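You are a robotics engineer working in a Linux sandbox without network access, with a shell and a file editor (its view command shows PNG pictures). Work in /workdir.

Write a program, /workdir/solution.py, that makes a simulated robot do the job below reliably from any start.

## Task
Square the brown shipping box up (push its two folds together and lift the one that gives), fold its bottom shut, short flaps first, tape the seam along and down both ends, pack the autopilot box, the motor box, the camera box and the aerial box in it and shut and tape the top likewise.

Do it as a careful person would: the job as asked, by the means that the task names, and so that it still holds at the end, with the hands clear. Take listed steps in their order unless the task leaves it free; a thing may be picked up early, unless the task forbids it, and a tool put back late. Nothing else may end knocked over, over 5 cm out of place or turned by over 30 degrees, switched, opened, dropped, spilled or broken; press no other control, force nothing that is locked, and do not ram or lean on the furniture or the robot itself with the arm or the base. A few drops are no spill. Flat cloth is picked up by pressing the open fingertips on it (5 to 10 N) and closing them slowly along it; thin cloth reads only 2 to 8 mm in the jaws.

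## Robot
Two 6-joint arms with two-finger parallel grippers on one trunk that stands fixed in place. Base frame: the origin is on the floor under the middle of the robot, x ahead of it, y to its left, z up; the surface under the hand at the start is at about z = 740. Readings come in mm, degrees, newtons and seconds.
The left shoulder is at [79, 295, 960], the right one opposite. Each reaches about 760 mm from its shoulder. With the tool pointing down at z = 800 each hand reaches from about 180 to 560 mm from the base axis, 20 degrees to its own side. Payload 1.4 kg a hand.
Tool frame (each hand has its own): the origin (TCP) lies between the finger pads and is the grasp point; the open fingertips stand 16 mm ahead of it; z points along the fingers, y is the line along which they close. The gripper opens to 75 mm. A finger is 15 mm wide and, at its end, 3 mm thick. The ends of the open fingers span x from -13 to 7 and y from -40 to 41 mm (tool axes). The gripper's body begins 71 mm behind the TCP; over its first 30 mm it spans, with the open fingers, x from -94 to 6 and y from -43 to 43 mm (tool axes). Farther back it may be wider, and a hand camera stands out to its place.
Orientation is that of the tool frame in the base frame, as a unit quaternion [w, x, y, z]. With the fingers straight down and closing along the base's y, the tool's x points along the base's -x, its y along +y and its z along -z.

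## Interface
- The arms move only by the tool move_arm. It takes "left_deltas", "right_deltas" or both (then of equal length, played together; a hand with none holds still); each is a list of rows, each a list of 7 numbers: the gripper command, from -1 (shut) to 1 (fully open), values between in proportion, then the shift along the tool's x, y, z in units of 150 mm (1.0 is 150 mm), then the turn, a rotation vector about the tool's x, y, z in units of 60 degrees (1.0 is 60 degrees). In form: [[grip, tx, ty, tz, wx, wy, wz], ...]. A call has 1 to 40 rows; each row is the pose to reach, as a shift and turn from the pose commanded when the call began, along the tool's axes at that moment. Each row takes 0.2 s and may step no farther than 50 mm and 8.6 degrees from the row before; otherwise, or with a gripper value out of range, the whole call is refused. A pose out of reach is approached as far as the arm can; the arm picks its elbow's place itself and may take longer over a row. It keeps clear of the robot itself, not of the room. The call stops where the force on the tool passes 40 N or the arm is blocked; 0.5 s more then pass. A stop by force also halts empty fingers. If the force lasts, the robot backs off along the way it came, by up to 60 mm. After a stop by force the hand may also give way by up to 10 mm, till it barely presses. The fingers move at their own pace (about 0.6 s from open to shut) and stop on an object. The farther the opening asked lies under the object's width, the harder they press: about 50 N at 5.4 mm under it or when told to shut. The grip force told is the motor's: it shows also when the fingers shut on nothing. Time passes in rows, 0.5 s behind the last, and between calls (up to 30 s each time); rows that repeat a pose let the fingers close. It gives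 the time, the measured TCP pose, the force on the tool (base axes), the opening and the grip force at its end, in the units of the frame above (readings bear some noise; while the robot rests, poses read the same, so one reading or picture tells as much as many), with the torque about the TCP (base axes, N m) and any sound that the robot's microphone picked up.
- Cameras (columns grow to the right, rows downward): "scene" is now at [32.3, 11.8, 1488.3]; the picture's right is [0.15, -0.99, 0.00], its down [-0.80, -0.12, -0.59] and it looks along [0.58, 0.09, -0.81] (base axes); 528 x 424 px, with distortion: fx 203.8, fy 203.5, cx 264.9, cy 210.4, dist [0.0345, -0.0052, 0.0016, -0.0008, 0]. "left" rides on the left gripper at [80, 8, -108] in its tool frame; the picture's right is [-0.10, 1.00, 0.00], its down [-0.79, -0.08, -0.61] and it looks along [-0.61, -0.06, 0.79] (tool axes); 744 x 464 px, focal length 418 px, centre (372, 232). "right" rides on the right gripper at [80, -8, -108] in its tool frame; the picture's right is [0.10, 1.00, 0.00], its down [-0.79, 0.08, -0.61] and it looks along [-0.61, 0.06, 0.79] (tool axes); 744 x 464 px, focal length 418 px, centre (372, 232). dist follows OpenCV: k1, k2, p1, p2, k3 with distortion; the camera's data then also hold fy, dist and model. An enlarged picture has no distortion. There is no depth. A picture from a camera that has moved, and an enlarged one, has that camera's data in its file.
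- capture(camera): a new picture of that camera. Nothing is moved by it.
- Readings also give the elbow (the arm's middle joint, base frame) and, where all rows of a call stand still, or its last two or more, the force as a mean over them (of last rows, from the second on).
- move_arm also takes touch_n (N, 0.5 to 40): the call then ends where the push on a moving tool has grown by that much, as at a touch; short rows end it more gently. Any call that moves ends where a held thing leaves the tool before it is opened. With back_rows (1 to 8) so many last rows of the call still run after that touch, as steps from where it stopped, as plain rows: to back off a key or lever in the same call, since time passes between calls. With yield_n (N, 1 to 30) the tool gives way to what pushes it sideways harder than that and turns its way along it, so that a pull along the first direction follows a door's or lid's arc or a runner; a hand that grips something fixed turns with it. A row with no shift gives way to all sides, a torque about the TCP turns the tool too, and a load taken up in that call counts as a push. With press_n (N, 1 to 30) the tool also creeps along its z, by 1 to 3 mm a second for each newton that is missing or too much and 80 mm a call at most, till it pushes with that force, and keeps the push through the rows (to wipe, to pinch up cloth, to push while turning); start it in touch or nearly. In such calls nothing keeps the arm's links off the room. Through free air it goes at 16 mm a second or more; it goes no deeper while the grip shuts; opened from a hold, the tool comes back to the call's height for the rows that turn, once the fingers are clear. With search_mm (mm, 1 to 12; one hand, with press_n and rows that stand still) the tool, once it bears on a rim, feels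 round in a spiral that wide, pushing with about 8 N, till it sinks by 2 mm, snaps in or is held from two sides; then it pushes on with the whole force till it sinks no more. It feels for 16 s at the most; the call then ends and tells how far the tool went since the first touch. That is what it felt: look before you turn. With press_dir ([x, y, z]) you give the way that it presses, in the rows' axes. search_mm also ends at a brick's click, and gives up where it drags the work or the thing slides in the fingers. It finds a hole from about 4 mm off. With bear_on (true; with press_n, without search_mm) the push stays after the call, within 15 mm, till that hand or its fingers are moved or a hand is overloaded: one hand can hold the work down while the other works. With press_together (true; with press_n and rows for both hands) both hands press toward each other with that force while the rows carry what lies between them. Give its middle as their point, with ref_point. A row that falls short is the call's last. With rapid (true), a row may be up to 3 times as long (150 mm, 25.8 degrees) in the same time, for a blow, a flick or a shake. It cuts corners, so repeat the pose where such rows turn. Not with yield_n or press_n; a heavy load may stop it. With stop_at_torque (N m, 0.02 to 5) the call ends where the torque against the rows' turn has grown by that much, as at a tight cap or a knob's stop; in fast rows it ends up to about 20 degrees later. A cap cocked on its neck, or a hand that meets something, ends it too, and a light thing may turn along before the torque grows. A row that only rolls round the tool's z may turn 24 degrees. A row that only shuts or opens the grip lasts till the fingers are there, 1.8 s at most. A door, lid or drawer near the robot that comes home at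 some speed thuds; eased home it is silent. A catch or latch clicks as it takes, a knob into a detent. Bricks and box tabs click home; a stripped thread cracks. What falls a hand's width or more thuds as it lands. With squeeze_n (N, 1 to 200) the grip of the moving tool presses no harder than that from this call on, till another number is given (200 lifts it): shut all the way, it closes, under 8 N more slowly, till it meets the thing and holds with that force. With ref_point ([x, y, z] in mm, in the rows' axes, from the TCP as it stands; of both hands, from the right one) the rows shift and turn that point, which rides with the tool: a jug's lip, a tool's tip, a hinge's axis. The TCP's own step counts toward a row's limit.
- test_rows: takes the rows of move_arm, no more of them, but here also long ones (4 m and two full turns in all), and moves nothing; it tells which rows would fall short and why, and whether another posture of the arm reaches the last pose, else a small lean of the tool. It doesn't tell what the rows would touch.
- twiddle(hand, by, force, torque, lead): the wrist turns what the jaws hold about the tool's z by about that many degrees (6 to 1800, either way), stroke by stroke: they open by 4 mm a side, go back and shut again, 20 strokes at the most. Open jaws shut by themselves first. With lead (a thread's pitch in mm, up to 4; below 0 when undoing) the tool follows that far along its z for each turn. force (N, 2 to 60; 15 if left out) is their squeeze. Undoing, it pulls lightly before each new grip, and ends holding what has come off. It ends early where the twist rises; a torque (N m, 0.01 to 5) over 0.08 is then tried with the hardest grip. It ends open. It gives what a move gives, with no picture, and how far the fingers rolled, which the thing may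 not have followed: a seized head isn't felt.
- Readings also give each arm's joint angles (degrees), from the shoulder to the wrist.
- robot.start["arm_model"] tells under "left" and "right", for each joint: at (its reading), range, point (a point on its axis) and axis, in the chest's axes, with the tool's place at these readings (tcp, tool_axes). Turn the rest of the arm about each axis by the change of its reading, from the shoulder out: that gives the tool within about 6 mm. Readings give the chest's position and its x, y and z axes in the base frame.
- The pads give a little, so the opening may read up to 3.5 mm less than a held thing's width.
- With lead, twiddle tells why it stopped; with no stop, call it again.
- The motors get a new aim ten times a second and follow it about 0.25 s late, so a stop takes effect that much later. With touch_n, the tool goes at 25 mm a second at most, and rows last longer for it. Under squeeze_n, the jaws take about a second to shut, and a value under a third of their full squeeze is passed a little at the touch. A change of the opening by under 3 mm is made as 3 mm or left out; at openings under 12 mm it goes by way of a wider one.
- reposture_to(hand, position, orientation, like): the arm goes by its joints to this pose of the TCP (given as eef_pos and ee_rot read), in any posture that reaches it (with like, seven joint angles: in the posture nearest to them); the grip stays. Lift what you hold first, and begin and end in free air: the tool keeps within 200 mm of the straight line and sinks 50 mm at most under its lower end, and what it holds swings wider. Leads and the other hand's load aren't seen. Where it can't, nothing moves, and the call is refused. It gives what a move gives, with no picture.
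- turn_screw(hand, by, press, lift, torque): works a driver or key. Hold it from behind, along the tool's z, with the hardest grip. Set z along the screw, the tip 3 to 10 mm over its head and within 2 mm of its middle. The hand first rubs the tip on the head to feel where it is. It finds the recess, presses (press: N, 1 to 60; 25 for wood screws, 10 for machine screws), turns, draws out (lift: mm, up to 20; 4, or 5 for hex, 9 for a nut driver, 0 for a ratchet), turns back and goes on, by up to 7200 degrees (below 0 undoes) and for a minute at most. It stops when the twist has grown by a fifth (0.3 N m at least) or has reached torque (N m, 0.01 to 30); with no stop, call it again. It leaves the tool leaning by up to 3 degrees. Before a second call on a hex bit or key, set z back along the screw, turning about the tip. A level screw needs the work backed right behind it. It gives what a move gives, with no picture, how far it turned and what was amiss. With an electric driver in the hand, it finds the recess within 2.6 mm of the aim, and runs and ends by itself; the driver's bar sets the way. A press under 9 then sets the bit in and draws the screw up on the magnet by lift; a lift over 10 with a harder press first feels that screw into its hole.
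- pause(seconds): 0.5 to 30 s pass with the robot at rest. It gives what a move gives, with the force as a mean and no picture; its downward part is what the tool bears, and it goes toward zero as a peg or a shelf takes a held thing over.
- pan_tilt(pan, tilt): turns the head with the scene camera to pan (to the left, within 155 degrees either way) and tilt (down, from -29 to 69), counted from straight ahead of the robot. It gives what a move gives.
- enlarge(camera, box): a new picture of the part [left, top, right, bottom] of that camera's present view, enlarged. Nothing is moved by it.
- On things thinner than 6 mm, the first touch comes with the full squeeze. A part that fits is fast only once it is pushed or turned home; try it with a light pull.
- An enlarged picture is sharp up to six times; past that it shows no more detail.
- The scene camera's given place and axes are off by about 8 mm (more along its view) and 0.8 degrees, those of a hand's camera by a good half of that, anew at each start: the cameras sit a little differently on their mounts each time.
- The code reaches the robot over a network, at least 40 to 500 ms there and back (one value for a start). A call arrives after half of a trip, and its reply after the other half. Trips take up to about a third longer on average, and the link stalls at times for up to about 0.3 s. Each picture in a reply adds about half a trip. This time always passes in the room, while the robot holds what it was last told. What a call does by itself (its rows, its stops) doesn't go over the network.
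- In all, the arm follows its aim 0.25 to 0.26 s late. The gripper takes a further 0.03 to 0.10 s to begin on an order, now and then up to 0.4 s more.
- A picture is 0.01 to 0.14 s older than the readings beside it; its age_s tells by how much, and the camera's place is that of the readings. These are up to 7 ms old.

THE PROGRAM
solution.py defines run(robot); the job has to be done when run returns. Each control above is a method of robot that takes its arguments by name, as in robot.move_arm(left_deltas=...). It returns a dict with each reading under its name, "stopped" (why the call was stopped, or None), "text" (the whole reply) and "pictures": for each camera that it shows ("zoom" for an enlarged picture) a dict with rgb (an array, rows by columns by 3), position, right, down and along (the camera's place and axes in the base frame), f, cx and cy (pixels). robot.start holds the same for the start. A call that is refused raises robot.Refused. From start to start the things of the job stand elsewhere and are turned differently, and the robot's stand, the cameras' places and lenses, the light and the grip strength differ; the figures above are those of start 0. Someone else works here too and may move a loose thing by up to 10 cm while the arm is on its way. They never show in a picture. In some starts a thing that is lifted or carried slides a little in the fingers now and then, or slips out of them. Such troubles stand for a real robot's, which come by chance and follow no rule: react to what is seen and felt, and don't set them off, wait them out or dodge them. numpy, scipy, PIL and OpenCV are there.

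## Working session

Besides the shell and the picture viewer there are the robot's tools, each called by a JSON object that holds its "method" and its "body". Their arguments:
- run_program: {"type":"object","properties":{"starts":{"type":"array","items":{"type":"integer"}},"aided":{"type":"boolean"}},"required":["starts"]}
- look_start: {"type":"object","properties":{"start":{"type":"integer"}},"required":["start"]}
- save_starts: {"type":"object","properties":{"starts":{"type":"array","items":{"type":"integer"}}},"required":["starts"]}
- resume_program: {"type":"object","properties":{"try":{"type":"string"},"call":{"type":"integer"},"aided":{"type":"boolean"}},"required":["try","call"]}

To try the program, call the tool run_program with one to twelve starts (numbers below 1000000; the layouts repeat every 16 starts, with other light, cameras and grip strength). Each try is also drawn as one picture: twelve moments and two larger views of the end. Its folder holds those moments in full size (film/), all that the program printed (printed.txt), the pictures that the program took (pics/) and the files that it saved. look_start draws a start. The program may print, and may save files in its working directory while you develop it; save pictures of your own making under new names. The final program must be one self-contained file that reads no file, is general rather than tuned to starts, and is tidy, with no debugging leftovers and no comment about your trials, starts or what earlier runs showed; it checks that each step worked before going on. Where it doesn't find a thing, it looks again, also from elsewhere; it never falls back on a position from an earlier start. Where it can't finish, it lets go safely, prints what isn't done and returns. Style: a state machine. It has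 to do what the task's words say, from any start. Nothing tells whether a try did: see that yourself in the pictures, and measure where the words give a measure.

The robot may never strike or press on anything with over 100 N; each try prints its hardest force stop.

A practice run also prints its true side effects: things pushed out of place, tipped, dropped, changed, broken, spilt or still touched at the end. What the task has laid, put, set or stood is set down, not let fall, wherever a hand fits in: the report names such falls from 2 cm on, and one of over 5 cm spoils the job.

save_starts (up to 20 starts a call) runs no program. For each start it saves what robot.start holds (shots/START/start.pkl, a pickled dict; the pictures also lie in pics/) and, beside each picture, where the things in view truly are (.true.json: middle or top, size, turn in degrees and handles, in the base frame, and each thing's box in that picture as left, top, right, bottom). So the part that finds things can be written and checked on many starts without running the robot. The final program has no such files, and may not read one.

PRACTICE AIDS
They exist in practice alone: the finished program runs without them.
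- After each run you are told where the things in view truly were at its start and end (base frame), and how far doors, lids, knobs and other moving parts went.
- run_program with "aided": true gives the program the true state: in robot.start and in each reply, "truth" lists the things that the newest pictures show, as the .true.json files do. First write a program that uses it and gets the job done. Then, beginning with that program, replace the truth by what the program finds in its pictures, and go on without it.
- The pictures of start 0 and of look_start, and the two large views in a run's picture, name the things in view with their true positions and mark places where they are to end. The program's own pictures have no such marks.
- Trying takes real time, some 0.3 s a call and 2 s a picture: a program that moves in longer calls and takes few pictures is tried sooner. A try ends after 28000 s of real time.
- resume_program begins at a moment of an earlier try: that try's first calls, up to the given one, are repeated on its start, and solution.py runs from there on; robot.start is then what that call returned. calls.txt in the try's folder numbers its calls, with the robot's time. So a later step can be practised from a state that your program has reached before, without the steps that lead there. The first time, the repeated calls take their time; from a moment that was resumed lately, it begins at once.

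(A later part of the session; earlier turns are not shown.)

```bash
cd /workdir; cat src/c_job.py
```

```text
# ---------------------------------------------------------------- the job

HEAD = -12, 57
WORKSPACE = corners((200, 760), (-760, 480), (TABLE,))
PARKED = {LEFT: vec(-62, -10, 110, 70, 90, 0), RIGHT: vec(-85, -10, 110, 70, 90, 0)}
ASIDE = {LEFT: vec(-25, -8, 104, 66, 90, 0), RIGHT: vec(-25, -8, 104, 66, 90, 0)}
# Where the fingertips are shown to the scene camera (x, y, z), and how (heading, tilt, roll).
SHOWN = ((420, 110, 970, -90, 40, -90), (420, 200, 830, -90, 40, -90), (330, 400, 900, -30, 60, -90),
         (510, 110, 830, -60, 60, -90), (330, 110, 900, -60, 75, -90), (420, 300, 970, -30, 90, 0),
         (330, 110, 970, -90, 60, 0), (510, 110, 900, -90, 60, 0))
SURE = 0.7
GENTLE, FIRM = 16, 200
# The jaws in the axes of the gun as it hangs in them, the roller's push, and the length of tape that one rip unwinds.
HUNG, ROLLING, RIP = lean(0, 17) @ rz(180), 8.5, 18.6
RIM = {'bottom': WALL + FLAP, 'top': WALL + CARD}
# Where each small box goes (along and across the big one), how the tool tilts and leans, and where along it it is held.
PACKING = {'autopilot': (54, 36, 15, 20, -30), 'motor': (-16, -37, 2, -19, 8),
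           'camera': (53, -38, 15, -19, -22), 'aerial': (-48, 42, -10, 20, 27)}


def crease(angle):
    """The moment (N mm) that holds a short flap at an angle."""
    return np.interp(angle, [0, 22, 60, 95, 160], [50, 140, 210, 220, 240])


class Stretch:
    """A way of the roller over a face of the box, counted from the middle of its top, and the gun's pitch along it."""

    def __init__(self, start, ahead, inward, length, pitches):
        self.start, self.ahead, self.inward = vec(*start), vec(*ahead), vec(*inward)
        self.length, self.pitches = length, pitches

    def spot(self, along, off=0.0):
        pitch = np.interp(along, (self.length / 2, self.length), self.pitches)
        return self.start + along * self.ahead - off * self.inward, pitch


BRINK = Stretch((85, -55, 12), (-1, 0, 0), -UP, 10, (85, 85))
FAR_WALL = Stretch((125.5, 0, -46), UP, (-1, 0, 0), 44, (85, 85))
SEAM = Stretch((103, 0, 12), (-1, 0, 0), -UP, 212, (85, 32))
NEAR_WALL = Stretch((-125.5, 0, -9), -UP, (1, 0, 0), 55, (32, 36))


class Grasp:
    """How the jaws sit on a small box, in that box's axes."""

    def __init__(self, item, turn, tilt, side=0.0, along=0.0):
        self.R = lean(turn, tilt, side)
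        self.width = item.form[1]
        self.point = rz(turn) @ (along, 0, max(item.form[2] - 10.0, 22.0))
        self.wide = gap(self.width + 32)

    def aim(self, place, grip):
        return Aim(place.at(*self.point), place.R @ self.R, grip)

    def holds(self, hand):
        return self.width - 10 < hand.width < self.width + 5

    def bulk(self, item):
        radius = item.form[2] / 2
        spots = corners(*((radius - size / 2, size / 2 - radius) for size in item.form[:2]), (radius,))
        return np.c_[(spots - self.point) @ self.R, np.full(len(spots), radius + 3)]


class Job:
    """The state machine: each state does one step, checks it, and names the next state."""

    def __init__(self, robot):
        self.rig = Rig(robot)
        self.left, self.right = self.hands = self.rig.hands
        self.eye = Eye(robot, self.hands)
        self.box = Thing('shipping box', 'brown', tube, (2.0, FLAP), 360)
        self.gun = Thing('tape gun', 'orange', gun, (), 360)
        self.loose = [Thing(name, colour, cuboid, size, 90 if size[0] == size[1] else 180)
                      for name, (colour, size) in ITEMS.items()]
        self.end, self.stretch = 'bottom', None
        self.roller, self.drift, self.rolled, self.ripped_at, self.rips = None, 0.0, 0.0, 0.0, 0
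        self.decoys = self.ground = self.station = self.packing = self.taping = self.gun_home = None
        self.held = self.grasp = self.gun_jaws = None

    # ------------------------------------------------------------ moving about and looking

    def blocks(self, *but):
        things = [t for t in [self.box, self.gun] + self.loose if t.place and t not in but and t is not self.held]
        return [thing.block() for thing in things]

    def travel(self, aims, *but):
        self.rig.travel(aims, self.blocks(*but))

    @staticmethod
    def choose(options, moves):
        """The first option whose moves (aims by hand) are well within reach, else the one that is most nearly so."""
        return max(options, key=lambda option: min(4, *(h.leeway(aim) for aims in moves(option) for h, aim in aims.items())))

    def withdraw(self, hands, postures):
        self.travel({h: h.posed(postures[h.side]) for h in hands})
        for h in hands:
            self.rig.resync(h)

    def stand_aside(self, *hands):
        self.withdraw(hands or self.hands, ASIDE)

    def park(self, *hands):
        self.withdraw(hands or self.hands, PARKED)

    def look_for(self, thing, points, margin):
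        """A picture in which the tape gun and other things whose colours would mislead are blanked out."""
        view = self.eye.look(points, margin)
        if self.gun.place and self.gun is not thing and self.gun is not self.held:
            view.hide(self.gun.solids(), 10)
        if self.decoys and thing in (self.box, self.gun):
            view.hide(self.decoys, 3)
        return view

    def glance(self, thing, loose=(), lead=-1.0):
        """Looks for a thing round its last place, and notes a place that suits it well, and better by `lead`."""
        last = thing.place
        view = self.look_for(thing, np.concatenate(thing.solids()), 115)
        fit = view.find(thing, [last], loose)
        if fit[0] < 0.8 or not fit[1].near(last, 20, 12):
            other = view.find(thing, self.seeds(thing, view), loose)
            fit = other if other[0] > fit[0] + 0.06 else fit
        found = fit[0] >= max(SURE, view.agreement(view.votes(thing.colour, view.scale(last.p)), thing.solids()) + lead)
        if found:
            self.note(thing, *fit[1:])
        return found

    @staticmethod
    def seeds(thing, view):
        """Places from which to fit a thing: on each patch of its colour, turned every way."""
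        middle = np.concatenate(thing.solids(Place(0, 0, 0))).mean(axis=0)
        spots = view.blobs(thing.colour, middle[2], 8000 if thing.colour == 'brown' else 150)[:3]
        return [Place(*spot[:2], yaw).moved(*-middle[:2]) for spot in spots for yaw in range(0, thing.period, 45)]

    @staticmethod
    def note(thing, place, form):
        last = thing.place or place
        if thing.shape is tube and form[1] == FLAP:
            if abs(wrap(place.yaw - last.yaw)) > 90:
                place, form = place.moved(0, 0, 180), (180 - form[0], FLAP)
            if form[0] > 135:
                place, form = place.moved(WIDTH * cos(form[0]), 0), (180 - form[0], FLAP)
        thing.place, thing.form = Place(place.x, place.y, last.yaw + wrap(place.yaw - last.yaw, thing.period)), form

    def search(self, thing, view, loose=()):
        """Looks for a thing in a picture of the whole table, and then closely."""
        for seed in self.seeds(thing, view)[::thing.period // 45]:
            near = [s for s in self.seeds(thing, view) if s.near(seed, 250 if thing is self.box else 120, 360)]
            self.note(thing, *view.find(thing, near, loose)[1:])
            if self.glance(thing, loose):
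                return True
        return False

    def locate(self, thing, loose=()):
        """Finds a thing anew: near its last place, else all over the table with the arms out of the way."""
        if not (thing.place and self.glance(thing, loose)):
            self.park()
            if not self.search(thing, self.look_for(thing, WORKSPACE, 0), loose):
                raise Trouble('the %s is not to be seen' % thing.name)
        return thing.place

    def find_box(self, loose=()):
        self.stand_aside()
        return self.locate(self.box, loose)

    def recognise(self, *outlines):
        """Gives the shipping box that of these outlines (shape, form) which suits it best, and finds its place."""
        self.stand_aside()
        view, fits = self.look_for(self.box, np.concatenate(self.box.solids()), 150), []
        for shape, form in outlines:
            box = Thing(self.box.name, 'brown', shape, form, 360 if shape is tube else 180)
            box.place = self.box.place
            seeds = [seed for seed in self.seeds(box, view) if abs(wrap(seed.yaw - box.place.yaw)) < 50]
            fits.append((view.find(box, seeds + [box.place]), box))
        log('   outlines', [round(f[0][0], 2) for f in fits])
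        fit, self.box = max(fits, key=lambda pair: pair[0][0] - (abs(wrap(pair[0][1].yaw - pair[1].place.yaw, 180)) > 45) / 5)
        self.note(self.box, *fit[1:])
        self.locate(self.box, (8, 0) if self.box.shape is tube else ())

    def approach(self, thing, aims):
        """Takes hands next to a thing, and makes sure that it has not been moved meanwhile."""
        self.travel(aims)
        was = thing.place
        if self.glance(thing, lead=0.1) and not thing.place.near(was, 18, 8):
            raise Moved('the %s has been moved' % thing.name)
        thing.place = was

    def sight(self, item):
        """Where a small box lies, going by the camera of the left hand over it as well."""
        agreement, place, _ = self.eye.from_hand(self.left).find(item, [item.place])
        if agreement < 0.6 or not place.near(item.place, 24, 14):
            raise Moved('the %s box is no longer where it was' % item.name)
        return item.place.toward(place, 0.6)

    def sight_held(self, item, grasp):
        """How the small box in the left hand is off its aim, as the scene camera sees it: a shift and a turn."""
        aim = self.left.aim
        solid = aim.p + (item.solids(Place(0, 0, 0))[0] - UP * TABLE - grasp.point) @ grasp.R @ aim.R.T
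        middle = Place(*solid.mean(axis=0)[:2], 0)
        held = Thing(item.name, item.colour, lambda place: [place.all(middle.local(solid))])
        agreement, place, _ = self.look_for(item, solid, 70).find(held, [middle])
        log('   held', round(agreement, 2), place.p - middle.p, round(place.yaw), DEV['truth'].get(item.name + ' box', {}).get('centre', 0) - solid.mean(axis=0))
        if agreement < 0.6 or not place.near(middle, 35, 15):
            return np.zeros(3), 0.0
        return place.p - middle.p, place.yaw

    def on_table(self, place, length, width):
        """The share of a rectangle that lies on bare table, or on things that will have gone."""
        spots = np.meshgrid(np.linspace(-length / 2, length / 2, 9), np.linspace(-width / 2, width / 2, 9), 0.0)
        cells = np.int32((place.all(np.reshape(spots, (3, -1)).T)[:, :2] + (0, 1000)) / 5)
        return self.ground[tuple(np.clip(cells, 0, np.array(self.ground.shape) - 1).T)].mean()

    # ------------------------------------------------------------ getting ready

    def calibrate(self):
        """Shows the fingertips to the scene camera, to learn the errors of its place and of the arms' joints."""
        self.eye.turn(*HEAD)
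        sightings = []
        unknown = [Block(Place(0, 0, 0), [corners((x, 900), (-900, 900), (TABLE, TABLE + z))]) for x, z in ((150, 62), (575, 230))]
        for x, y, z, heading, tilt, roll in SHOWN:
            self.rig.travel({h: point_aim(vec(x, y * h.side - 40, z), lean(heading * h.side, tilt) @ rz(roll * h.side))
                             for h in self.hands}, unknown)
            for h in self.hands:
                view = self.eye.look(h.point(), 130)
                pixel = view.fingertip(h)
                if pixel is not None:
                    sightings.append((view, h, h.q, pixel))
        self.eye.calibrate(sightings)
        return 'survey'

    def survey(self):
        """Finds every thing and the free table, and chooses where to work."""
        self.park()
        self.locate(self.gun)
        view = self.look_for(self.box, WORKSPACE, 0)
        for thing in [self.box] + self.loose:
            if not self.search(thing, view):
                self.locate(thing)
        self.tell_ends()
        self.gun_home = self.gun.place
        grid = np.stack(np.meshgrid(np.arange(0, 1000, 5.0), np.arange(-1000, 1000, 5.0), TABLE, indexing='ij'), -1)[:, :, 0]
        ground = view.sample(view.any('beige'), grid) > 0.5
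        things = cv2.dilate(view.cover([s for t in [self.box] + self.loose for s in t.solids()]), np.ones((9, 9), np.uint8))
        self.ground = cv2.medianBlur((ground | (view.sample(things, grid) > 0.5)).astype(np.uint8), 5)
        self.decoys = view.patches(view.any('brown', 'orange') & ~view.hidden & (things == 0))
        x = max((458, 468, 448), key=lambda x: round(self.on_table(Place(x, -125, -90), 400, 284), 2))
        self.station = Place(x, -50, -90)
        self.taping = {'bottom': Place(min(x, 460), -50, -34), 'top': Place(min(x, 460), -115, -36)}
        self.packing = max(Place(390, 15, -90), Place(398, 22, -90), key=lambda place: self.on_table(place, 227, 157))
        return 'clear'

    def tell_ends(self):
        """The slots between the flat box's upper flaps lie nearer to its left fold, which tells its ends apart."""
        view = self.eye.look(self.box.solids()[0], 20)

        def darkness(place):
            spots = np.stack(np.meshgrid(np.arange(15.0, 66), np.r_[-112:-65, 65:112], 7.0), -1)[:, :, 0]
            light = view.sample(view.light, place.all(spots))
            return np.mean(np.median(light, axis=1) - light.min(axis=1))

        self.box.place = max(self.box.place, self.box.place.moved(WIDTH, 0, 180), key=darkness)

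    # ------------------------------------------------------------ carrying the small boxes

    def lane(self):
        """The room that the shipping box and the hands round it will need."""
        steps = [self.box.place.moved(75, 0).toward(self.station.moved(75, 0), s).moved(-75, 0) for s in np.linspace(0, 1, 7)]
        work = Block(Place(0, 0, 0), [corners((150, 600), (-330, 150), (TABLE, TABLE + 250))])
        return [work] + [self.box.block(place) for place in steps]

    def packing_block(self):
        return Block(self.packing, carton(self.packing, RIM['top']))

    def fits(self, item, grasp, place, blocks):
        """Whether the left hand can come down on a small box at a place, and go up again."""
        down = grasp.aim(place, grasp.wide)
        aims = down, down.shifted(UP * 50)
        return (self.left.leeway(*aims) > 2.5 and (down.p + down.R @ LENS)[2] > TABLE + 34
                and all(np.all(self.left.room(aim, blocks)[1:] > 2) for aim in aims))

    def grasps(self, item, place, blocks):
        """The grasps that the left hand can take on a small box, the straightest first."""
        options = product(range(0, 360, item.period), (0, 15, -15, 30, 42, 50), (0, 8, -8, 16, -16))
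        for option in sorted(options, key=lambda o: abs(o[1]) / 5 + abs(o[2])):
            if self.fits(item, Grasp(item, *option), place, blocks):
                yield Grasp(item, *option)

    def packing_grasp(self, item, place, blocks):
        _, _, tilt, _, along = PACKING[item.name]
        grasps = [Grasp(item, turn, tilt, 0, along) for turn in range(0, 360, item.period)]
        return next((g for g in grasps if self.fits(item, g, place, blocks + [self.packing_block()])), None)

    def spots(self, item, keep_off):
        """Free places for a small box, with room for the fingers; first those from which it can be packed at once."""
        def outline(thing, place, finger_room):
            sizes = thing.form[0] + finger_room * 0.7, thing.form[1] + finger_room * 2
            return place.all(corners(*(np.linspace(-size / 2, size / 2, 6) for size in sizes), (1,)))

        others, second = [t for t in self.loose if t is not item], []
        blocks, margins = [t.block() for t in others], [Block(t.place, [outline(t, t.place, 33)]) for t in others]
        places = [Place(x, y, yaw) for x in range(280, 640, 10) for y in range(200, 420, 15) for yaw in (-90, 0)]
        for place in sorted(places, key=lambda p: p.x + abs(p.y - 265) / 2 + (p.yaw + 90) / 6):
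            bare, wide = outline(item, place, 0), outline(item, place, 33)
            if (all(block.distance(bare).min() > 20 for block in keep_off) and all(m.distance(bare).min() > 0 for m in margins)
                    and all(block.distance(wide).min() > 0 for block in blocks)
                    and self.on_table(place, item.form[0] + 36, item.form[1] + 36) == 1):
                if self.packing_grasp(item, place, blocks):
                    yield place
                else:
                    second.append(place)
        yield from (place for place in second[::5] if next(self.grasps(item, place, blocks + [self.packing_block()]), None))

    def shift(self, item, keep_off):
        """Carries a small box to a free place. Tells whether there was a way."""
        blocks, spots = self.blocks(item), self.spots(item, keep_off)
        places = []
        for count in (6, 400):
            places += [spot.moved(0, 0, turn) for spot in islice(spots, count) for turn in range(0, 360, item.period)]
            for grasp, place in product(islice(self.grasps(item, item.place, blocks), 6), places):
                if self.fits(item, grasp, place, blocks):
                    self.pick(item, grasp)
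                    self.put(item, grasp, place)
                    return True
        return False

    def fetch(self, item):
        """Drags a small box under a fingertip to where it can be grasped. Tells whether there was a way."""
        h, rig, blocks, top = self.left, self.rig, self.blocks(item), item.form[2]

        def tip(place, share, z, press=0.0, pull=0.0):
            point = place.at(0, 0, top + z) + way * share - 6 * unit(way)
            return point_aim(point, lean(h.azimuth(point), tilt) @ rz(roll), SHUT, pull * unit(way) - UP * press)

        for length, turn in product((70, 110), (0, 25, -25, 50, -50, 90, -90, 135, -135, 180)):
            way = rz(h.azimuth(item.place.p) + turn) @ (-length, 0, 0)
            path = [Place(*(item.place.p + way * share)[:2], item.place.yaw) for share in (0.25, 0.5, 0.75, 1)]
            outlines = np.concatenate([item.solids(place)[0] for place in path])
            if (all(block.distance(outlines).min() > 6 for block in blocks) and self.on_table(path[-1], 110, 110) > 0.9
                    and next(self.grasps(item, path[-1], blocks), None)):
                for tilt, roll in product((10, 25, 40, 50, 58), (0, -90)):
                    aims = [tip(item.place, share, z) for share in (0, 1) for z in (0, 40)]
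                    if h.leeway(*aims) > 4 and all(np.all(h.room(aim, blocks) > 8) for aim in aims):
                        self.travel({h: aims[1]})
                        rig.settle(h, tries=1)
                        place = self.sight(item)
                        rig.do({h: tip(place, 0, 14)}, Leg({h: tip(place, 0, -4, 1.5)}, step=5))
                        level = h.point()[2] - TABLE - top
                        rig.do({h: tip(place, 0, level, 4)}, Leg({h: tip(place, 1, level, 4, 1.5)}, step=12),
                               Leg({h: tip(place, 1, level)}, rows=2), {h: tip(place, 1, 40)})
                        item.place = path[-1]
                        return True
        return False

    def pick(self, item, grasp):
        h, rig = self.left, self.rig
        self.travel({h: grasp.aim(item.place, grasp.wide).shifted(UP * 50)})
        rig.settle(h, tries=1)
        down = grasp.aim(self.sight(item), grasp.wide)
        rig.do({h: down.shifted(UP * 36)}, Leg({h: down}, step=12))
        rig.settle(h, tries=2)
        if h.error()[2] < 9:
            rig.do(Leg({h: Aim(grip=SHUT)}, rows=6), squeeze_n=GENTLE)
        if not grasp.holds(h):
            rig.do(Leg({h: Aim(grip=1.0)}, rows=3), {h: down.shifted(UP * 50, 1.0)}, squeeze_n=FIRM)
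            raise Trouble('the %s box was missed' % item.name)
        self.held, self.grasp = item, grasp
        h.bear(1.2, bulk=grasp.bulk(item))
        rig.do(Leg({h: down.shifted(UP * 50, SHUT)}, step=20))

    def put(self, item, grasp, place):
        h, rig = self.left, self.rig
        down = grasp.aim(place, SHUT)
        self.travel({h: down.shifted(UP * 50)})
        rig.do(Leg({h: down.shifted(UP * 10)}, step=16), Leg({h: down.shifted(-UP * 2)}, step=6))
        h.bear()
        item.place, self.held = place, None
        rig.do(Leg({h: Aim(grip=gap(grasp.width + 24))}, rows=3), Leg({h: Aim(down.p + UP * 50)}, step=25), squeeze_n=FIRM)

    def clear(self):
        """Takes the small boxes that are in the way to the left of the table."""
        lane = self.lane()
        self.park(self.left)
        for item in self.loose:
            self.locate(item)
        in_way = [item for item in self.loose
                  if min(block.distance(item.solids()[0]).min() for block in lane) < 12
                  or not next(self.grasps(item, item.place, [self.packing_block()]), None)]
        if not in_way:
            return 'drag'
        in_way.sort(key=lambda item: -item.place.y)
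        if not (any(self.shift(item, lane) for item in in_way) or any(self.fetch(item) for item in in_way)):
            raise Trouble('the %s box cannot be moved out of the way' % in_way[0].name)
        return 'clear'

    # ------------------------------------------------------------ squaring the box up

    def drag(self):
        """Slides the flat box to the station under the fingertips, stroke by stroke."""
        place = self.find_box()
        if place.near(self.station, 11, 3):
            return 'square'
        start, goal = place.moved(75, 0), self.station.moved(75, 0)
        end = start.toward(goal, min(1.0, 48 / max(abs(wrap(goal.yaw - start.yaw)), 1)))
        holds = self.drag_holds(start, end)
        if not holds:
            end = Place(*start.toward(goal, 0.7).p[:2], start.yaw)
            holds = self.drag_holds(start, end, alone=True)
        if not holds:
            raise Trouble('the flat box is out of reach')

        def tips(share, height, press=0.0, pull=0.0):
            aims = {}
            for h, (spot, tilt) in holds.items():
                tip, way = start.toward(end, share).at(*spot, height), end.at(*spot, 0) - start.at(*spot, 0)
                push = pull * way / max(np.linalg.norm(way), 12) - UP * press
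                aims[h] = point_aim(tip, lean(h.azimuth(tip), tilt), SHUT, push)
            return aims

        self.approach(self.box, tips(0, 45))
        self.rig.do(tips(0, 22), Leg(tips(0, 7), step=5), Leg(tips(0, 7, 5), rows=3),
                    *(Leg(tips(share, 7, 5, 3), step=16) for share in (0.15, 0.4, 0.7, 1)), Leg(tips(1, 7, 5, 3), rows=2),
                    Leg(tips(1, 7, 5), rows=1), Leg(tips(1, 10), rows=2), tips(1, 50))
        self.box.place = end.moved(-75, 0)
        return 'drag'

    def drag_holds(self, start, end, alone=False):
        """Where on the flat box, and how tilted, the fingers are to press."""
        def holds(h, spots):
            for spot in spots:
                tips = [place.at(*spot, z) for place in (start, end) for z in (7, 50)]
                tilts = [t for t in (5, 15, 25, 35, 43) if h.leeway(*(point_aim(p, lean(h.azimuth(p), t)) for p in tips)) > 4]
                if tilts:
                    yield spot, tilts[0], vec(tips[0][1], tips[2][1])

        if alone:
            options = [{h: hold[:2]} for h in self.hands for hold in holds(h, [(0, 0), (40, 0), (-40, 0)])]
            return min(options, key=lambda o: sum(tilt + abs(spot[0]) for spot, tilt in o.values()), default=None)
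        spots = list(product((-140, -80, 0, 80, 140), (-90, 0, 90)))
        pairs = [(a, b) for a, b in product(holds(self.left, spots), holds(self.right, spots)) if min(a[2] - b[2]) > 150]
        best = min(pairs, key=lambda p: p[0][1] + p[1][1] + np.linalg.norm(np.add(p[0][0], p[1][0])) / 4, default=None)
        return best and {self.left: best[0][:2], self.right: best[1][:2]}

    def raising(self, place, shear, force, across_box=0.0):
        """The right fingertip's aim as it pushes the lying box's right wall up to an angle."""
        along, across = vec(cos(shear), 0, sin(shear)), vec(-sin(shear), 0, cos(shear))
        if shear <= 90:
            tip, push = WIDTH * along + (4, 0, -np.interp(shear, [10, 90], [4, 18])), vec(-force, 0, 0)
        else:
            tip, push = 130 * along - 4 * across, force * across
        R = place.R @ ry(np.interp(shear, [30, 100], [-3, 10])) @ rz(90) @ DOWN
        return point_aim(place.at(*tip + (113, across_box, 0)), R, SHUT, place.R @ push)

    def square(self):
        """Pushes the flat box's two folds together and lifts the right one, till its walls stand."""
        left, right, rig = self.left, self.right, self.rig
        place = self.box.place.moved(0, -4)
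        tool = {left: place.R @ ry(-33) @ rz(90) @ DOWN, right: place.R @ ry(-3) @ rz(90) @ DOWN}
        level = {left: 0.0, right: 0.0}

        def tip(h, u, z, push=(0, 0, 0)):
            return point_aim(place.at(u, 0, z + level[h]), tool[h], SHUT, place.R @ push)

        def squeeze(force, z):
            return Leg({left: tip(left, -113, 0, (0.7 * force, 0, -6 - 0.3 * force)),
                        right: tip(right, 263, z, (-force, 0, 0))}, step=12)

        def arc(shear, force):
            return Leg({left: tip(left, -113, 0, (0.7 * force, 0, -min(6, 2 + force) - 0.3 * force)),
                        right: self.raising(place, shear, force)}, step=15)

        self.approach(self.box, {left: tip(left, -127, 40), right: tip(right, 284, 40)})
        rig.do({left: tip(left, -127, 14), right: tip(right, 284, 14)})
        rig.settle(left, right)
        rig.do(Leg({left: tip(left, -127, -3, (0, 0, -6)), right: tip(right, 284, -3, (0, 0, -5))}, step=4))
        level.update({h: np.clip(h.point()[2] - TABLE, -10, 10) for h in self.hands})
        place = place.moved(place.local(left.point())[0] + 113, 0)
        rig.do({right: tip(right, 296, 6)}, Leg({right: tip(right, 263, 4, (-2, 0, 0))}, step=8), squeeze(4, 3), squeeze(8, 2))
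        flat = np.linalg.norm(left.point() - right.point())
        rig.do(squeeze(12, 16))
        for lift in (16, 24):
            rig.do(squeeze(26, lift), Leg(squeeze(26, lift + 3).aims, rows=2))
            rig.do(arc(14, 16), arc(22, 12))
            if np.linalg.norm(left.point() - right.point()) < flat - 3.5:
                rig.do(arc(35, 8), arc(55, 5), arc(75, 3), arc(90, 2), arc(98, 2))
                rig.wait(3)
                rig.do(arc(75, 0), arc(55, 0), arc(35, 0))
                break
        rig.do(Leg({h: h.aim.shifted(0) for h in self.hands}, rows=2),
               {left: tip(left, -140, 60), right: right.aim.shifted(place.R @ (30, 0, 20))})
        self.box.place, self.box.form = place.moved(0, 4), (45.0, FLAP)
        return 'check_square'

    def check_square(self):
        self.recognise(*((tube, (shear, FLAP)) for shear in (2.0, 25.0, 45.0, 70.0, 90.0)))
        shear = self.box.form[0]
        if shear < 14:
            self.box.form = (2.0, FLAP)
            return 'drag'
        return 'overbend' if shear < 84 else 'stand'

    def overbend(self):
        """Pins the box by a flap and bends its walls far over, so that they spring back to square."""
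        left, right, rig = self.left, self.right, self.rig
        place, shear = self.box.place, self.box.form[0]
        tool = lean(place.yaw + 75, 47) @ rz(78)

        def pin(v, z, force=0.0):
            return {left: point_aim(place.at(5, v, z), tool, SHUT, -UP * force)}

        def push(angle, force, step):
            return Leg({right: self.raising(place, angle, force, -25)}, step=step)

        self.approach(self.box, {**pin(-140, 50), right: push(shear, 0, 0).aims[right].shifted(place.R @ (28, 0, 0))})
        rig.do(pin(-105, 18))
        rig.settle(left, right)
        rig.do(Leg(pin(-105, -4, 2), step=5))
        level = left.point()[2] - TABLE
        rig.do(pin(-105, level, 9))
        for _ in range(2 if shear < 70 else 1):
            rig.do(*(push(angle, 2, 15) for angle in np.linspace(shear, 130, 5)), push(140, 6, 10))
            rig.wait(4)
            snap()
            rig.do(*(push(angle, 0, 22) for angle in (120, 100, 75)))
            shear = 80
        rig.do(Leg(pin(-105, level + 3), rows=2), pin(-115, 24),
               {**pin(-150, 50), right: right.aim.shifted(place.R @ (25, 0, 15))})
        self.box.form = (88.0, FLAP)
        return 'check_square'
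```

```bash
cd /workdir; cat src/d_job.py src/e_main.py
```

```text
    # ------------------------------------------------------------ turning the box over

    def stand(self):
        """Pinches both near short flaps of the lying box and turns it a quarter over, so that they point up."""
        rig, foot, skew = self.rig, WALL / 2 + self.box.form[1], 58 * cos(self.box.form[0])
        lying = self.box.place.moved(0, max(0.0, 445 - self.box.place.x))
        standing = Place(418, -25, -90)

        def pinch(angle, pitch, grip=SHUT, lift=0.0):
            place = lying.moved(skew, 0).toward(standing, angle / 90)
            turn = rz(place.yaw + 90) @ ry(angle)
            middle = place.at(0, 0, foot * sin(angle) + 77 * cos(angle) + lift)
            return {h: Aim(middle + turn @ (-108, 111 * h.side, -13), turn @ lean(0, 90 - pitch), grip) for h in self.hands}

        def entering(v, inward, heading, pitch, up=0.0):
            return {h: point_aim(lying.at(skew - h.side * (111 - inward), v, 57 + up),
                                 lean(lying.yaw + 90 - heading * h.side, 90 - pitch), gap(50), at=TIP - (0, 25 * h.side, 0))
                    for h in self.hands}

        self.approach(self.box, entering(-139, -45, 45, 38, 25))
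        rig.do(entering(-139, -10, 45, 35))
        rig.settle(*self.hands)
        rig.do(Leg(entering(-139, 17, 45, 35), step=20), Leg(entering(-120, 22, 32, 30), step=15),
               Leg(entering(-110, 24, 20, 27), step=15), Leg(pinch(0, 27, gap(50)), step=12))
        rig.settle(*self.hands, tries=1)
        rig.do(Leg(pinch(0, 27), rows=4))
        if not all(1.0 < h.width < 9 for h in self.hands):
            raise Trouble('a short flap was missed')
        half = self.choose((45, 42, 39, 36), lambda angle: [pinch(angle, 27, lift=3)])
        pitch = self.choose((-12, -15, -18, -21), lambda pitch: [pinch(90, pitch, lift=9), pinch(half, pitch, lift=3)])
        rig.do(*(pinch(angle, 27, lift=3) for angle in (15, 30, half)))
        for h in self.hands:
            rig.do(Leg({h: pinch(half, 27, gap(14), 3)[h]}, rows=3), {h: pinch(half, pitch, gap(14), 3)[h]})
            rig.settle(h, tries=1)
            rig.do(Leg({h: Aim(grip=SHUT)}, rows=3))
        rig.do(*(pinch(angle, pitch, lift=9) for angle in (60, 75, 90)))
        rig.settle(*self.hands, tries=1)
        rig.do(Leg(pinch(90, pitch, lift=-1), step=5), Leg(pinch(90, pitch, gap(30), -1), rows=3),
               {h: aim.back(50) for h, aim in pinch(90, pitch, gap(30)).items()})
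        return 'check_stand'

    def check_stand(self):
        """Tells whether the box stands or still lies."""
        self.recognise((carton, (RIM[self.end], 0.0, 0.0, 0.0)), (tube, self.box.form))
        if self.box.shape is tube:
            return 'check_square' if self.end == 'bottom' else 'stand'
        return 'short_flaps' if self.end == 'bottom' else 'pack'

    def turn(self):
        """Turns the shut box between two fingertips till both hands reach its end walls."""
        start = self.find_box()
        if abs(start.yaw + 90) < 37:
            return 'turn_over'
        goal = Place(start.x, start.y, max(start.yaw - 45, -63))

        def tips(share, off, up=0.0):
            place = start.toward(goal, share)
            return {self.left: point_aim(place.at(45, 81 + off, 152 + up), lean(place.yaw, 60, -14)),
                    self.right: point_aim(place.at(-80, -81 - off, 152 + up), lean(place.yaw + 90, 40))}

        self.approach(self.box, tips(0, 24, 50))
        self.rig.do(tips(0, 20), *(Leg(tips(share, 0), step=12) for share in (0, 0.3, 0.6, 1)), tips(1, 0),
                    tips(1, 20), tips(1, 24, 50))
        self.box.place = goal
        return 'turn'

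    def turn_over(self):
        """Lifts the shut box by two fingertips, lets it swing round them, and rolls it on till it stands open end up."""
        rig, start = self.rig, self.box.place.moved(0, -58)
        edge = Place(378, self.packing.y, -90)

        def pins(place, z, force, wide=0.0):
            aims = {}
            for h in self.hands:
                inward = place.R[:, 0] * h.side
                R = place.R @ rx(20 + h.side * np.clip(-90 - place.yaw, -35, 35) / 1.9) @ ry(-33 * h.side) @ rz(90) @ DOWN
                aims[h] = point_aim(place.at(0, 0, z) - inward * (113 + wide), R, SHUT, (inward + UP * 0.05) * force)
            return aims

        def rolling(angle):
            return Leg(pins(edge.moved(0, 157 * cos(angle)), 157 * sin(angle), 8), step=12)

        hanging, end = edge.moved(0, -23), self.packing.moved(0, 58)
        self.approach(self.box, pins(start, 150, 0, 28))
        rig.do(pins(start, 89, 0, 18))
        rig.settle(*self.hands)
        rig.do(Leg(pins(start, 88, 0), step=10), Leg(pins(start, 88, 8), rows=3))
        if abs(np.linalg.norm(self.left.point() - self.right.point()) - 226) > 28:
            raise Trouble('the fingertips do not hold the box')
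        rig.do(*(Leg(pins(start.toward(hanging, share), z, 8), step=10) for share, z in ((0.1, 130), (0.3, 160), (0.5, 178), (1, 178))))
        rig.do(*(rolling(angle) for angle in (98, 85, 72, 59, 46, 33)), Leg(pins(end, 89, 8), step=15), pins(end, 89, 8))
        rig.do(Leg(pins(end, 89, 0), rows=2), Leg(pins(end, 95, 0, 35), step=15))
        self.box.place = self.packing
        return 'check_over'

    def check_over(self):
        """The box has been turned over if it stands and its taped end no longer shows."""
        self.box.form = (RIM['bottom'], 90.0, 90.0, 90.0)
        self.recognise((carton, self.box.form), (tube, (90.0, CARD)))
        if self.box.shape is carton and self.tape_seen() > 0.5:
            return 'turn'
        self.end = 'top'
        if self.box.shape is tube:
            return 'stand'
        self.box.form = (RIM['top'], 0.0, 0.0, 0.0)
        return 'pack'

    def on_flap(self, place, side, angle, spot, tilt, grip, press=0.0):
        """The left jaws across a long flap that is turned in by an angle, at a spot along it and off its hinge."""
        turn = place.R @ rx(side * angle)
        point = place.at(0, 75 * side, self.box.form[0] - 0.5) + turn @ (spot[0], 0, spot[1])
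        return Aim(point, turn @ lean(0, tilt), grip, -UP * press)

    def slide(self, goal):
        """Slides and turns the standing box by its right long flap."""
        h, rig, start = self.left, self.rig, self.box.place

        def pinch(tilt, share, grip, up=0.0):
            return {h: self.on_flap(start.toward(goal, share), -1, self.box.form[2], (-30, 56 + up), tilt, grip)}

        tilt = self.choose((40, 46, 52, 58, 34), lambda tilt: [pinch(tilt, s, SHUT, up) for s in (0, 1) for up in (0, 72)])
        pinch = partial(pinch, tilt)
        self.approach(self.box, pinch(0, gap(50), 62))
        rig.do(Leg(pinch(0, gap(50)), step=20))
        rig.settle(h, tries=2)
        rig.do(Leg(pinch(0, SHUT), rows=4), *(Leg(pinch(share, SHUT, 2), step=15) for share in (0.3, 0.6, 1)), pinch(1, SHUT))
        rig.settle(h, tries=2)
        rig.do(Leg(pinch(1, gap(46)), rows=3), pinch(1, gap(46), 72))
        self.box.place = goal

    def swivel(self):
        """Brings the box to where both hands can work along its seam."""
        if self.box.form[2] > 80:
            return 'hold'
        if self.find_box().near(self.taping[self.end], 16, 6):
            return 'long_flaps'
        self.slide(self.taping[self.end])
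        return 'swivel'

    # ------------------------------------------------------------ folding the flaps

    def short_flaps(self):
        """Pushes both short flaps in at once, far enough that they stay down."""
        rig, place, rim = self.rig, self.find_box(), self.box.form[0]
        most = 152 if self.end == 'bottom' else 145

        def push(angle, share=1.0, off=3.0, radius=58.0):
            aims = {}
            for h in self.hands:
                inward = place.R[:, 0] * h.side
                along, across = inward * sin(angle) + UP * cos(angle), inward * cos(angle) - UP * sin(angle)
                tip = place.at(0, 27, rim - 4) - inward * 108 + along * radius - across * off
                R = lean(bearing(inward), np.interp(angle, [0, 90, 135, 160], [50, 33, 20, 14]), 15 * h.side)
                aims[h] = point_aim(tip, R, SHUT, across * share * crease(angle) / radius)
            return aims

        self.approach(self.box, push(0, 0, 50, 62))
        rig.do(push(0, 0, 18))
        rig.settle(*self.hands)
        rig.do(*(Leg(push(a), step=12) for a in (0, 22, 45, 68, 90, 112, 133, most)))
        rig.wait(4)
        depths = [TABLE + rim - h.point()[2] for h in self.hands]
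        log('   depths', depths); snap()
        rig.do(push(120, 0.5), push(90, 0), push(50, 0), push(15, 0, 20, 85))
        self.box.form = (rim, 90.0, 0.0, 0.0)
        if min(depths) < 30:
            raise Trouble('a short flap was not creased')
        return 'ready_gun' if self.end == 'bottom' else 'swivel'

    def long_flaps(self):
        """Pinches each long flap at its near end and creases it, bearing down so that the box does not tip."""
        h, rig = self.left, self.rig

        def tilted(tilt, angle, grip, back=0.0, press=0.0):
            aim = self.on_flap(self.box.place, side, angle, (-104, 51), tilt, grip, press)
            return {h: aim.back(back) if back else aim}

        for index, side, tilts in ((2, -1, range(72, 53, -2)), (3, 1, range(80, 57, -2))):
            rest = self.box.form[index]
            ends = (rest, SHUT, 46), (42, SHUT, 46), (74, SHUT)
            pinch = partial(tilted, self.choose(tilts, lambda tilt: [tilted(tilt, *end) for end in ends]))
            self.approach(self.box, pinch(rest, gap(48), 46))
            rig.do(Leg(pinch(rest, gap(48)), step=20))
            rig.settle(h, tries=2)
            rig.do(Leg(pinch(rest, SHUT), rows=4))
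            if not 1.0 < h.width < 9:
                raise Trouble('a long flap was missed')
            rig.do(*(pinch(angle, SHUT, press=8) for angle in np.linspace(rest, 74, 4)))
            rig.wait(4)
            snap()
            creased = h.width > 1.0 and h.error()[2] < 28
            rig.do(pinch(42, SHUT, press=6), Leg(pinch(42, SHUT), rows=2), Leg(pinch(42, gap(19)), rows=3), pinch(42, gap(19), 46))
            self.box.form = self.box.form[:index] + (42.0 if creased else 20.0,) + self.box.form[index + 1:]
            if not creased:
                raise Trouble('a long flap was not creased')
        return 'hold'

    def hold(self):
        """Presses both long flaps shut under the spread fingers of the left hand."""
        h, rig, place, rim = self.left, self.rig, self.find_box(), self.box.form[0]
        if self.box.form[2] > 80 and self.tape_seen() < 0.25:
            self.box.form = (rim, 90.0, 50.0, 50.0)
            place = self.find_box()

        def press(z, opening, force):
            return {h: point_aim(place.at(-56, 0, rim + 1.5 + z), lean(place.yaw, 40), gap(opening), -UP * force)}

        self.approach(self.box, press(90, 75, 0))
        rig.do(press(55, 75, 0))
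        rig.settle(h)
        rig.do(Leg(press(38, 75, 5), step=10), Leg(press(24, 58, 12), step=7), Leg(press(3, 46, 18), step=7),
               Leg(press(3, 46, 18), rows=3))
        if abs(h.error()[2]) > 14:
            raise Trouble('the long flaps do not shut')
        self.box.form = (rim, 90.0, 90.0, 90.0)
        self.glance(self.box)
        return 'tape'

    # ------------------------------------------------------------ the tape gun

    def gun_grasp(self, taping):
        """The jaws on the handle, in the gun's axes: turned for taping, or as it can be taken where it first lies."""
        if taping:
            return lean(0, 12) @ rz(180)
        home = self.gun_home
        reaches = [tilt for tilt in (25, 31) if self.right.leeway(Aim(home.at(*HANDLE + UP * 75), lean(home.yaw, tilt))) > 8]
        return lean(0, min(reaches + [37]))

    def gun_aim(self, place, grip):
        return Aim(place.at(*HANDLE + UP * GUN_MIDDLE), place.R @ self.gun_jaws, grip)

    def take_gun(self, taping):
        h, rig, axes = self.right, self.rig, self.gun_grasp(taping)
        self.park(h)
        self.gun_jaws = axes
        down = self.gun_aim(self.locate(self.gun), gap(60))
        self.approach(self.gun, {h: down.back(60)})
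        rig.settle(h)
        rig.do(Leg({h: down}, step=18))
        rig.settle(h, tries=2)
        if h.error()[2] < 9:
            rig.do(Leg({h: Aim(grip=SHUT)}, rows=4))
        if not 16 < h.width < 28:
            rig.do(Leg({h: Aim(grip=gap(60))}, rows=3), {h: down.back(60)})
            raise Trouble('the tape gun was missed')
        parts = vec([*ROLL, 50], [*ROLLER, 20], [105, -30, 0, 30], [-140, -17, 0, 20], [-95, -17, 0, 20])
        h.bear(5.5, vec(55, 17, 0) @ axes, np.c_[(parts[:, :3] - HANDLE) @ axes, parts[:, 3]])
        self.held = self.gun
        rig.do(Leg({h: down.shifted(UP * 40, SHUT)}, rows=3))

    def leave_gun(self, place):
        h, rig = self.right, self.rig
        down = self.gun_aim(place, SHUT)
        self.travel({h: down.shifted(UP * 40)})
        rig.settle(h, tries=1)
        rig.do(Leg({h: down}, step=8))
        h.bear()
        self.gun.place, self.held = place, None
        rig.do(Leg({h: down}, rows=2), Leg({h: Aim(grip=gap(60))}, rows=3), {h: down.back(70, gap(60))})
        self.stand_aside(h)

    def gun_rest(self):
        """Where the gun waits, turned so that it can be taken for taping."""
        return Place(460, -480, 55).moved(*-HANDLE[:2])

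    def ready_gun(self):
        self.park(self.right)
        if self.locate(self.gun).near(self.gun_rest(), 40, 14):
            return 'swivel'
        self.take_gun(False)
        self.leave_gun(self.gun_rest())
        return 'ready_gun'

    def stow_gun(self):
        self.park(self.right)
        if self.locate(self.gun).near(self.gun_home, 25, 12):
            return 'finish'
        self.take_gun(False)
        self.leave_gun(self.gun_home)
        return 'stow_gun'

    # ------------------------------------------------------------ taping

    def roller_aim(self, spot, pitch, push=(0, 0, 0)):
        """The gun's roller at a spot, counted from the middle of the box's top, the gun pitched down by an angle."""
        place = self.box.place
        point = place.at(*spot + vec(0, self.drift, self.box.form[0] + 1.5))
        return {self.right: point_aim(point, place.R @ ry(pitch) @ rx(90) @ HUNG, SHUT, place.R @ push, self.roller)}

    def eased(self, h):
        return Leg({h: h.aim.shifted(0)}, rows=2)

    def lateness(self, stretch):
        """How much later than thought the roller meets the box. That tells how the gun sits in the hand."""
        h, inward = self.right, self.box.place.R @ stretch.inward
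        late = h.error() @ inward
        self.roller = self.roller - h.R.T @ inward * late
        return late

    def progress(self, stretch):
        spot = self.box.place.local(self.right.point(self.roller)) - UP * (self.box.form[0] + 1.5)
        return (spot - stretch.start) @ stretch.ahead

    def press_roller(self, stretch, along, *before):
        """Presses the roller on a spot of a stretch, and tells whether the tape was heard to take."""
        if not self.rig.go(*before, Leg(self.roller_aim(*stretch.spot(along), ROLLING * stretch.inward), rows=1)):
            raise Trouble('the tape gun is held up')
        self.rolled = along
        return 'rip' in self.rig.heard

    def set_roller(self, stretch, along, *before):
        self.ripped_at = along - 5
        return self.press_roller(stretch, along, *before, Leg(self.roller_aim(*stretch.spot(along)), step=8))

    def land(self, stretch):
        """Sets the roller on the start of a stretch, again if the box was not where it was thought."""
        self.stretch, self.rips = stretch, 0
        for _ in range(2):
            self.rig.do(self.eased(self.right), self.roller_aim(*stretch.spot(0, 22)))
            self.rig.settle(self.right, tries=2)
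            self.rips |= self.set_roller(stretch, 0)
            if abs(self.lateness(stretch)) < 6:
                return

    def seek(self, stretch, along):
        """Sets the roller down to either side of its line till the tape takes."""
        h, first = self.right, self.drift
        for further, drift in ((0, 9), (0, -9), (3, 18), (3, -18), (7, 0), (3, 28), (3, -28), (11, 9), (11, -9)):
            lifted = h.aim.shifted(-14 * self.box.place.R @ stretch.inward)
            self.drift = first + drift
            if self.set_roller(stretch, along + further, self.eased(h), {h: lifted},
                               Leg(self.roller_aim(*stretch.spot(along + further, 14)), rows=2)):
                self.rips += 1
                return
            if h.error() @ self.box.place.R @ stretch.inward > 12:
                break
        self.drift = first
        raise Trouble('the tape does not take')

    def roll(self, stretch, rips):
        """Rolls on along a stretch till so many rips of the unwinding tape have been heard on it, or it ends."""
        while self.rips < rips and self.progress(stretch) < stretch.length:
            if not self.rips:
                self.seek(stretch, 0)
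            elif self.progress(stretch) > self.ripped_at + RIP + 6:
                self.seek(stretch, self.ripped_at + RIP + 3)
            elif self.rolled > self.progress(stretch) + 38:
                raise Trouble('the roller is stuck')
            else:
                if self.press_roller(stretch, self.rolled + 5):
                    self.rips, self.ripped_at = self.rips + 1, self.progress(stretch)
                if self.right.error() @ self.box.place.R @ stretch.inward > 12:
                    return
                self.lateness(stretch)

    def tape(self):
        """Takes the gun, feels with it for the top of the box, and tapes up the far wall."""
        self.take_gun(True)
        self.roller, self.drift = (ROLLER - HANDLE) @ HUNG, 0.0
        self.travel(self.roller_aim(*BRINK.spot(0, 45)))
        self.land(BRINK)
        self.rig.do(self.eased(self.right), self.roller_aim(*BRINK.spot(0, 26)), self.roller_aim((152, 0, 30), 85))
        self.rig.snaps = 0
        self.land(FAR_WALL)
        self.roll(FAR_WALL, 3)
        self.rig.do(self.eased(self.right), self.roller_aim((140, 0, 0), 85), self.roller_aim((134, 0, 34), 85))
        return 'tape_seam'

    def tape_seam(self):
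        """Tapes along the seam; the left hand lets go once the tape holds the flaps."""
        left, place = self.left, self.box.place
        self.land(SEAM)
        self.roll(SEAM, 5)
        self.rig.do(self.eased(left), {left: left.aim.shifted(place.R @ (-45, 25, 25))},
                    {left: left.aim.shifted(place.R @ (-125, 135, 75), SHUT)})
        self.stand_aside(left)
        self.roll(SEAM, 12)
        return 'tape_end'

    def tape_end(self):
        """Pins the box, tapes down the near wall, and tips the gun till its blade cuts the tape."""
        left, right, rig, place, top = self.left, self.right, self.rig, self.box.place, self.box.form[0] + 1.5

        def pin(z, push=(0, 0, 0)):
            return {left: point_aim(place.at(15, 30, top + z), lean(place.yaw - 32, 44), SHUT, place.R @ push)}

        rig.do(self.eased(right), {right: right.aim.shifted(place.R @ (-10, 0, 16))}, self.roller_aim((-143, 0, 26), 32))
        self.travel(pin(45))
        rig.do(Leg(pin(0), step=15), pin(0, (0, 0, -15)), pin(0, (-3, 0, -15)))
        self.land(NEAR_WALL)
        self.roll(NEAR_WALL, 3)
        whole, spot = self.rips == 3 and not rig.snaps, NEAR_WALL.spot(self.progress(NEAR_WALL) + 3)[0]
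        for pitch in (45, 52, 58, 64, 70):
            if not rig.snaps:
                rig.do(self.roller_aim(spot, pitch, (5, 0, 0)))
        rig.do(Leg({right: right.aim.shifted(0), **pin(0, (0, 0, -15))}, rows=2), self.roller_aim(spot + (-27, 0, 5), 50),
               Leg(pin(0), rows=3), pin(45))
        self.stand_aside(left)
        rig.do(self.roller_aim((-152, 0, 45), 50))
        self.stretch = None
        self.leave_gun(self.gun_rest())
        self.find_box()
        if not whole or self.tape_seen() < 0.95:
            raise Trouble('the tape is not whole')
        return 'turn' if self.end == 'bottom' else 'stow_gun'

    def tape_seen(self):
        """The share of the seam that shows the tape's colour."""
        view = self.look_for(self.box, self.box.solids()[0], 40)
        spots = np.stack(np.meshgrid(np.arange(-100.0, 101, 4), np.arange(-10.0, 11, 4), self.box.form[0] + CARD), -1)[:, :, 0]
        shares = view.sample(view.any('orange'), self.box.place.all(spots)).mean(axis=0)
        log('   taped', ''.join(str(int(s * 9)) for s in shares))
        return np.mean(shares > 0.4)

    # ------------------------------------------------------------ packing

    def pack(self):
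        """Puts the next small box in."""
        if not self.loose:
            return 'short_flaps'
        h, rig, item = self.left, self.rig, self.loose[0]
        self.park(h)
        place = self.locate(self.box)
        if not place.near(self.packing, 24, 7):
            self.slide(self.packing)
            return 'pack'
        grasp = self.packing_grasp(item, self.locate(item), self.blocks(item))
        if not grasp:
            if not (self.shift(item, [self.box.block()]) or self.fetch(item)):
                raise Trouble('the %s box cannot be reached' % item.name)
            return 'pack'
        self.pick(item, grasp)
        u, v, tilt, side, along = PACKING[item.name]

        def over(share, up):
            turn = place.R @ rx(side * share)
            middle = place.at(u - 8 * np.sign(u) * (1 - share), v * share, 2 * CARD + up + item.form[1] / 2 * abs(sin(side * share)))
            turn = rz(-twist) @ turn
            return Aim(middle - shift + turn @ (along, 0, grasp.point[2]), turn @ lean(0, max(tilt, (up - 140) / 3)), SHUT)

        shift, twist = np.zeros(3), 0.0
        self.approach(self.box, {h: over(0.3, 195)})
        rig.settle(h)
        shift, twist = self.sight_held(item, grasp)
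        way = [over(0.3, 188), over(0.3, 110), over(0.6, 55), over(1, 15), over(1, -2)]
        down = rig.go(*(Leg({h: aim}, step=step) for aim, step in zip(way, (20, 20, 15, 10, 6))))
        snap('in', ['left'])
        if not grasp.holds(h) or not down or h.error()[2] > 18:
            self.relax()
            rig.go(*(Leg({h: aim}, step=15) for aim in way[::-1] if aim.p[2] > h.aim.p[2] or aim is way[0]))
            raise Trouble('the %s box does not get to the floor' % item.name)
        h.bear()
        self.held, wide = None, gap(grasp.width + 9)
        self.loose.remove(item)
        rig.do(Leg({h: Aim(grip=wide)}, rows=3), Leg({h: over(0.8, 40).shifted(0, wide)}, step=12),
               Leg({h: over(0.4, 100).shifted(0, gap(20))}, step=20), {h: over(0.3, 190).shifted(0, gap(20))}, squeeze_n=FIRM)
        snap('out', ['left'])
        log('   items', {k[:3]: (np.round(place.local(vec(*t['centre']))), round(wrap(t['yaw'] - place.yaw, 180))) for k, t in DEV['truth'].items() if k.endswith(' box') and abs(t['centre'][1]) < 150})
        return 'pack'

    def finish(self):
        """Takes the hands clear, and makes sure that the tape still holds."""
        self.park()
        self.locate(self.box)
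        return None if self.tape_seen() > 0.9 else 'ready_gun'

    # ------------------------------------------------------------ running

    def relax(self):
        """Has both hands stop pushing, and stay where they are."""
        for h in self.hands:
            h.aim, h.bias = Aim(h.p, h.R, h.aim.grip), np.zeros(6)
        self.rig.go(Leg({h: h.aim for h in self.hands}, rows=3))

    def draw_back(self, h, *ways):
        """Shifts a hand by the first of these ways that it can go."""
        for way in ways:
            if h.leeway(h.aim.shifted(way / 2), h.aim.shifted(way)) > min(h.leeway(h.aim), 0.0):
                self.rig.go(Leg({h: h.aim.shifted(way)}, step=20))
                return

    def let_go(self):
        """Frees both hands gently, draws them back, and puts down what they hold."""
        self.relax()
        holder = self.held and (self.right if self.held is self.gun else self.left)
        if holder and holder.width < 12:
            holder.bear()
            holder = self.held = None
        for h in self.hands:
            if h is holder:
                out = -30 * self.box.place.R @ self.stretch.inward if self.stretch else UP * 30
                self.draw_back(h, out, UP * 20)
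            elif h.point()[2] < TABLE + 290 and h.point()[0] > 190:
                if h.width > 1.0 and h.aim.grip == SHUT:
                    self.rig.go(Leg({h: Aim(grip=gap(h.width + 22))}, rows=3), squeeze_n=FIRM)
                back = -50 * h.aim.R[:, 2]
                self.draw_back(h, back + UP * 15, back, UP * 50, back / 2)
        self.stretch = None
        if self.held is self.gun:
            self.stand_aside(self.left)
            self.leave_gun(self.gun.place)
        elif self.held:
            self.put(self.held, self.grasp, self.held.place)

    def run(self, state='calibrate'):
        visits, troubles, free = Counter(), 0, True
        while state and troubles < MOST_TROUBLES and visits[state, self.end] < MOST_VISITS:
            visits[state, self.end] += 1
            try:
                if not free:
                    self.let_go()
                    free = True
                state = getattr(self, state)()
            except (Trouble, self.rig.robot.Refused) as trouble:
                print('%s: %s' % (state, trouble))
                state = AFTER_TROUBLE.get(state, state) if free else state
                free, troubles = False, troubles + 1
        if state:
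            self.give_up(state)

    def give_up(self, state):
        steps = [step for step, (end, states) in enumerate(STEPS.values()) if state in states and end in (None, self.end)]
        print('not done: ' + ', '.join(list(STEPS)[min(steps, default=0):]))
        try:
            self.let_go()
            self.park()
        except (Trouble, self.rig.robot.Refused) as trouble:
            print('the hands are not clear: %s' % trouble)


MOST_TROUBLES, MOST_VISITS = 20, 16
AFTER_TROUBLE = {'square': 'check_square', 'overbend': 'check_square', 'stand': 'check_stand', 'long_flaps': 'swivel',
                 'hold': 'swivel', 'tape': 'hold', 'tape_seam': 'hold', 'tape_end': 'hold', 'turn_over': 'check_over'}
SHUTTING, TAPING = ('short_flaps', 'ready_gun', 'swivel', 'long_flaps'), ('hold', 'tape', 'tape_seam', 'tape_end')
STEPS = {'square the box up': (None, ()), 'shut its bottom': ('bottom', ('stand', 'check_stand') + SHUTTING),
         'tape its bottom': ('bottom', TAPING), 'pack the small boxes': (None, ('turn', 'turn_over', 'check_over', 'pack')),
         'shut its top': ('top', SHUTTING), 'tape its top': ('top', TAPING),
         'put the tape gun back': (None, ('stow_gun', 'finish'))}


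def run(robot):
    Job(robot).run()
```

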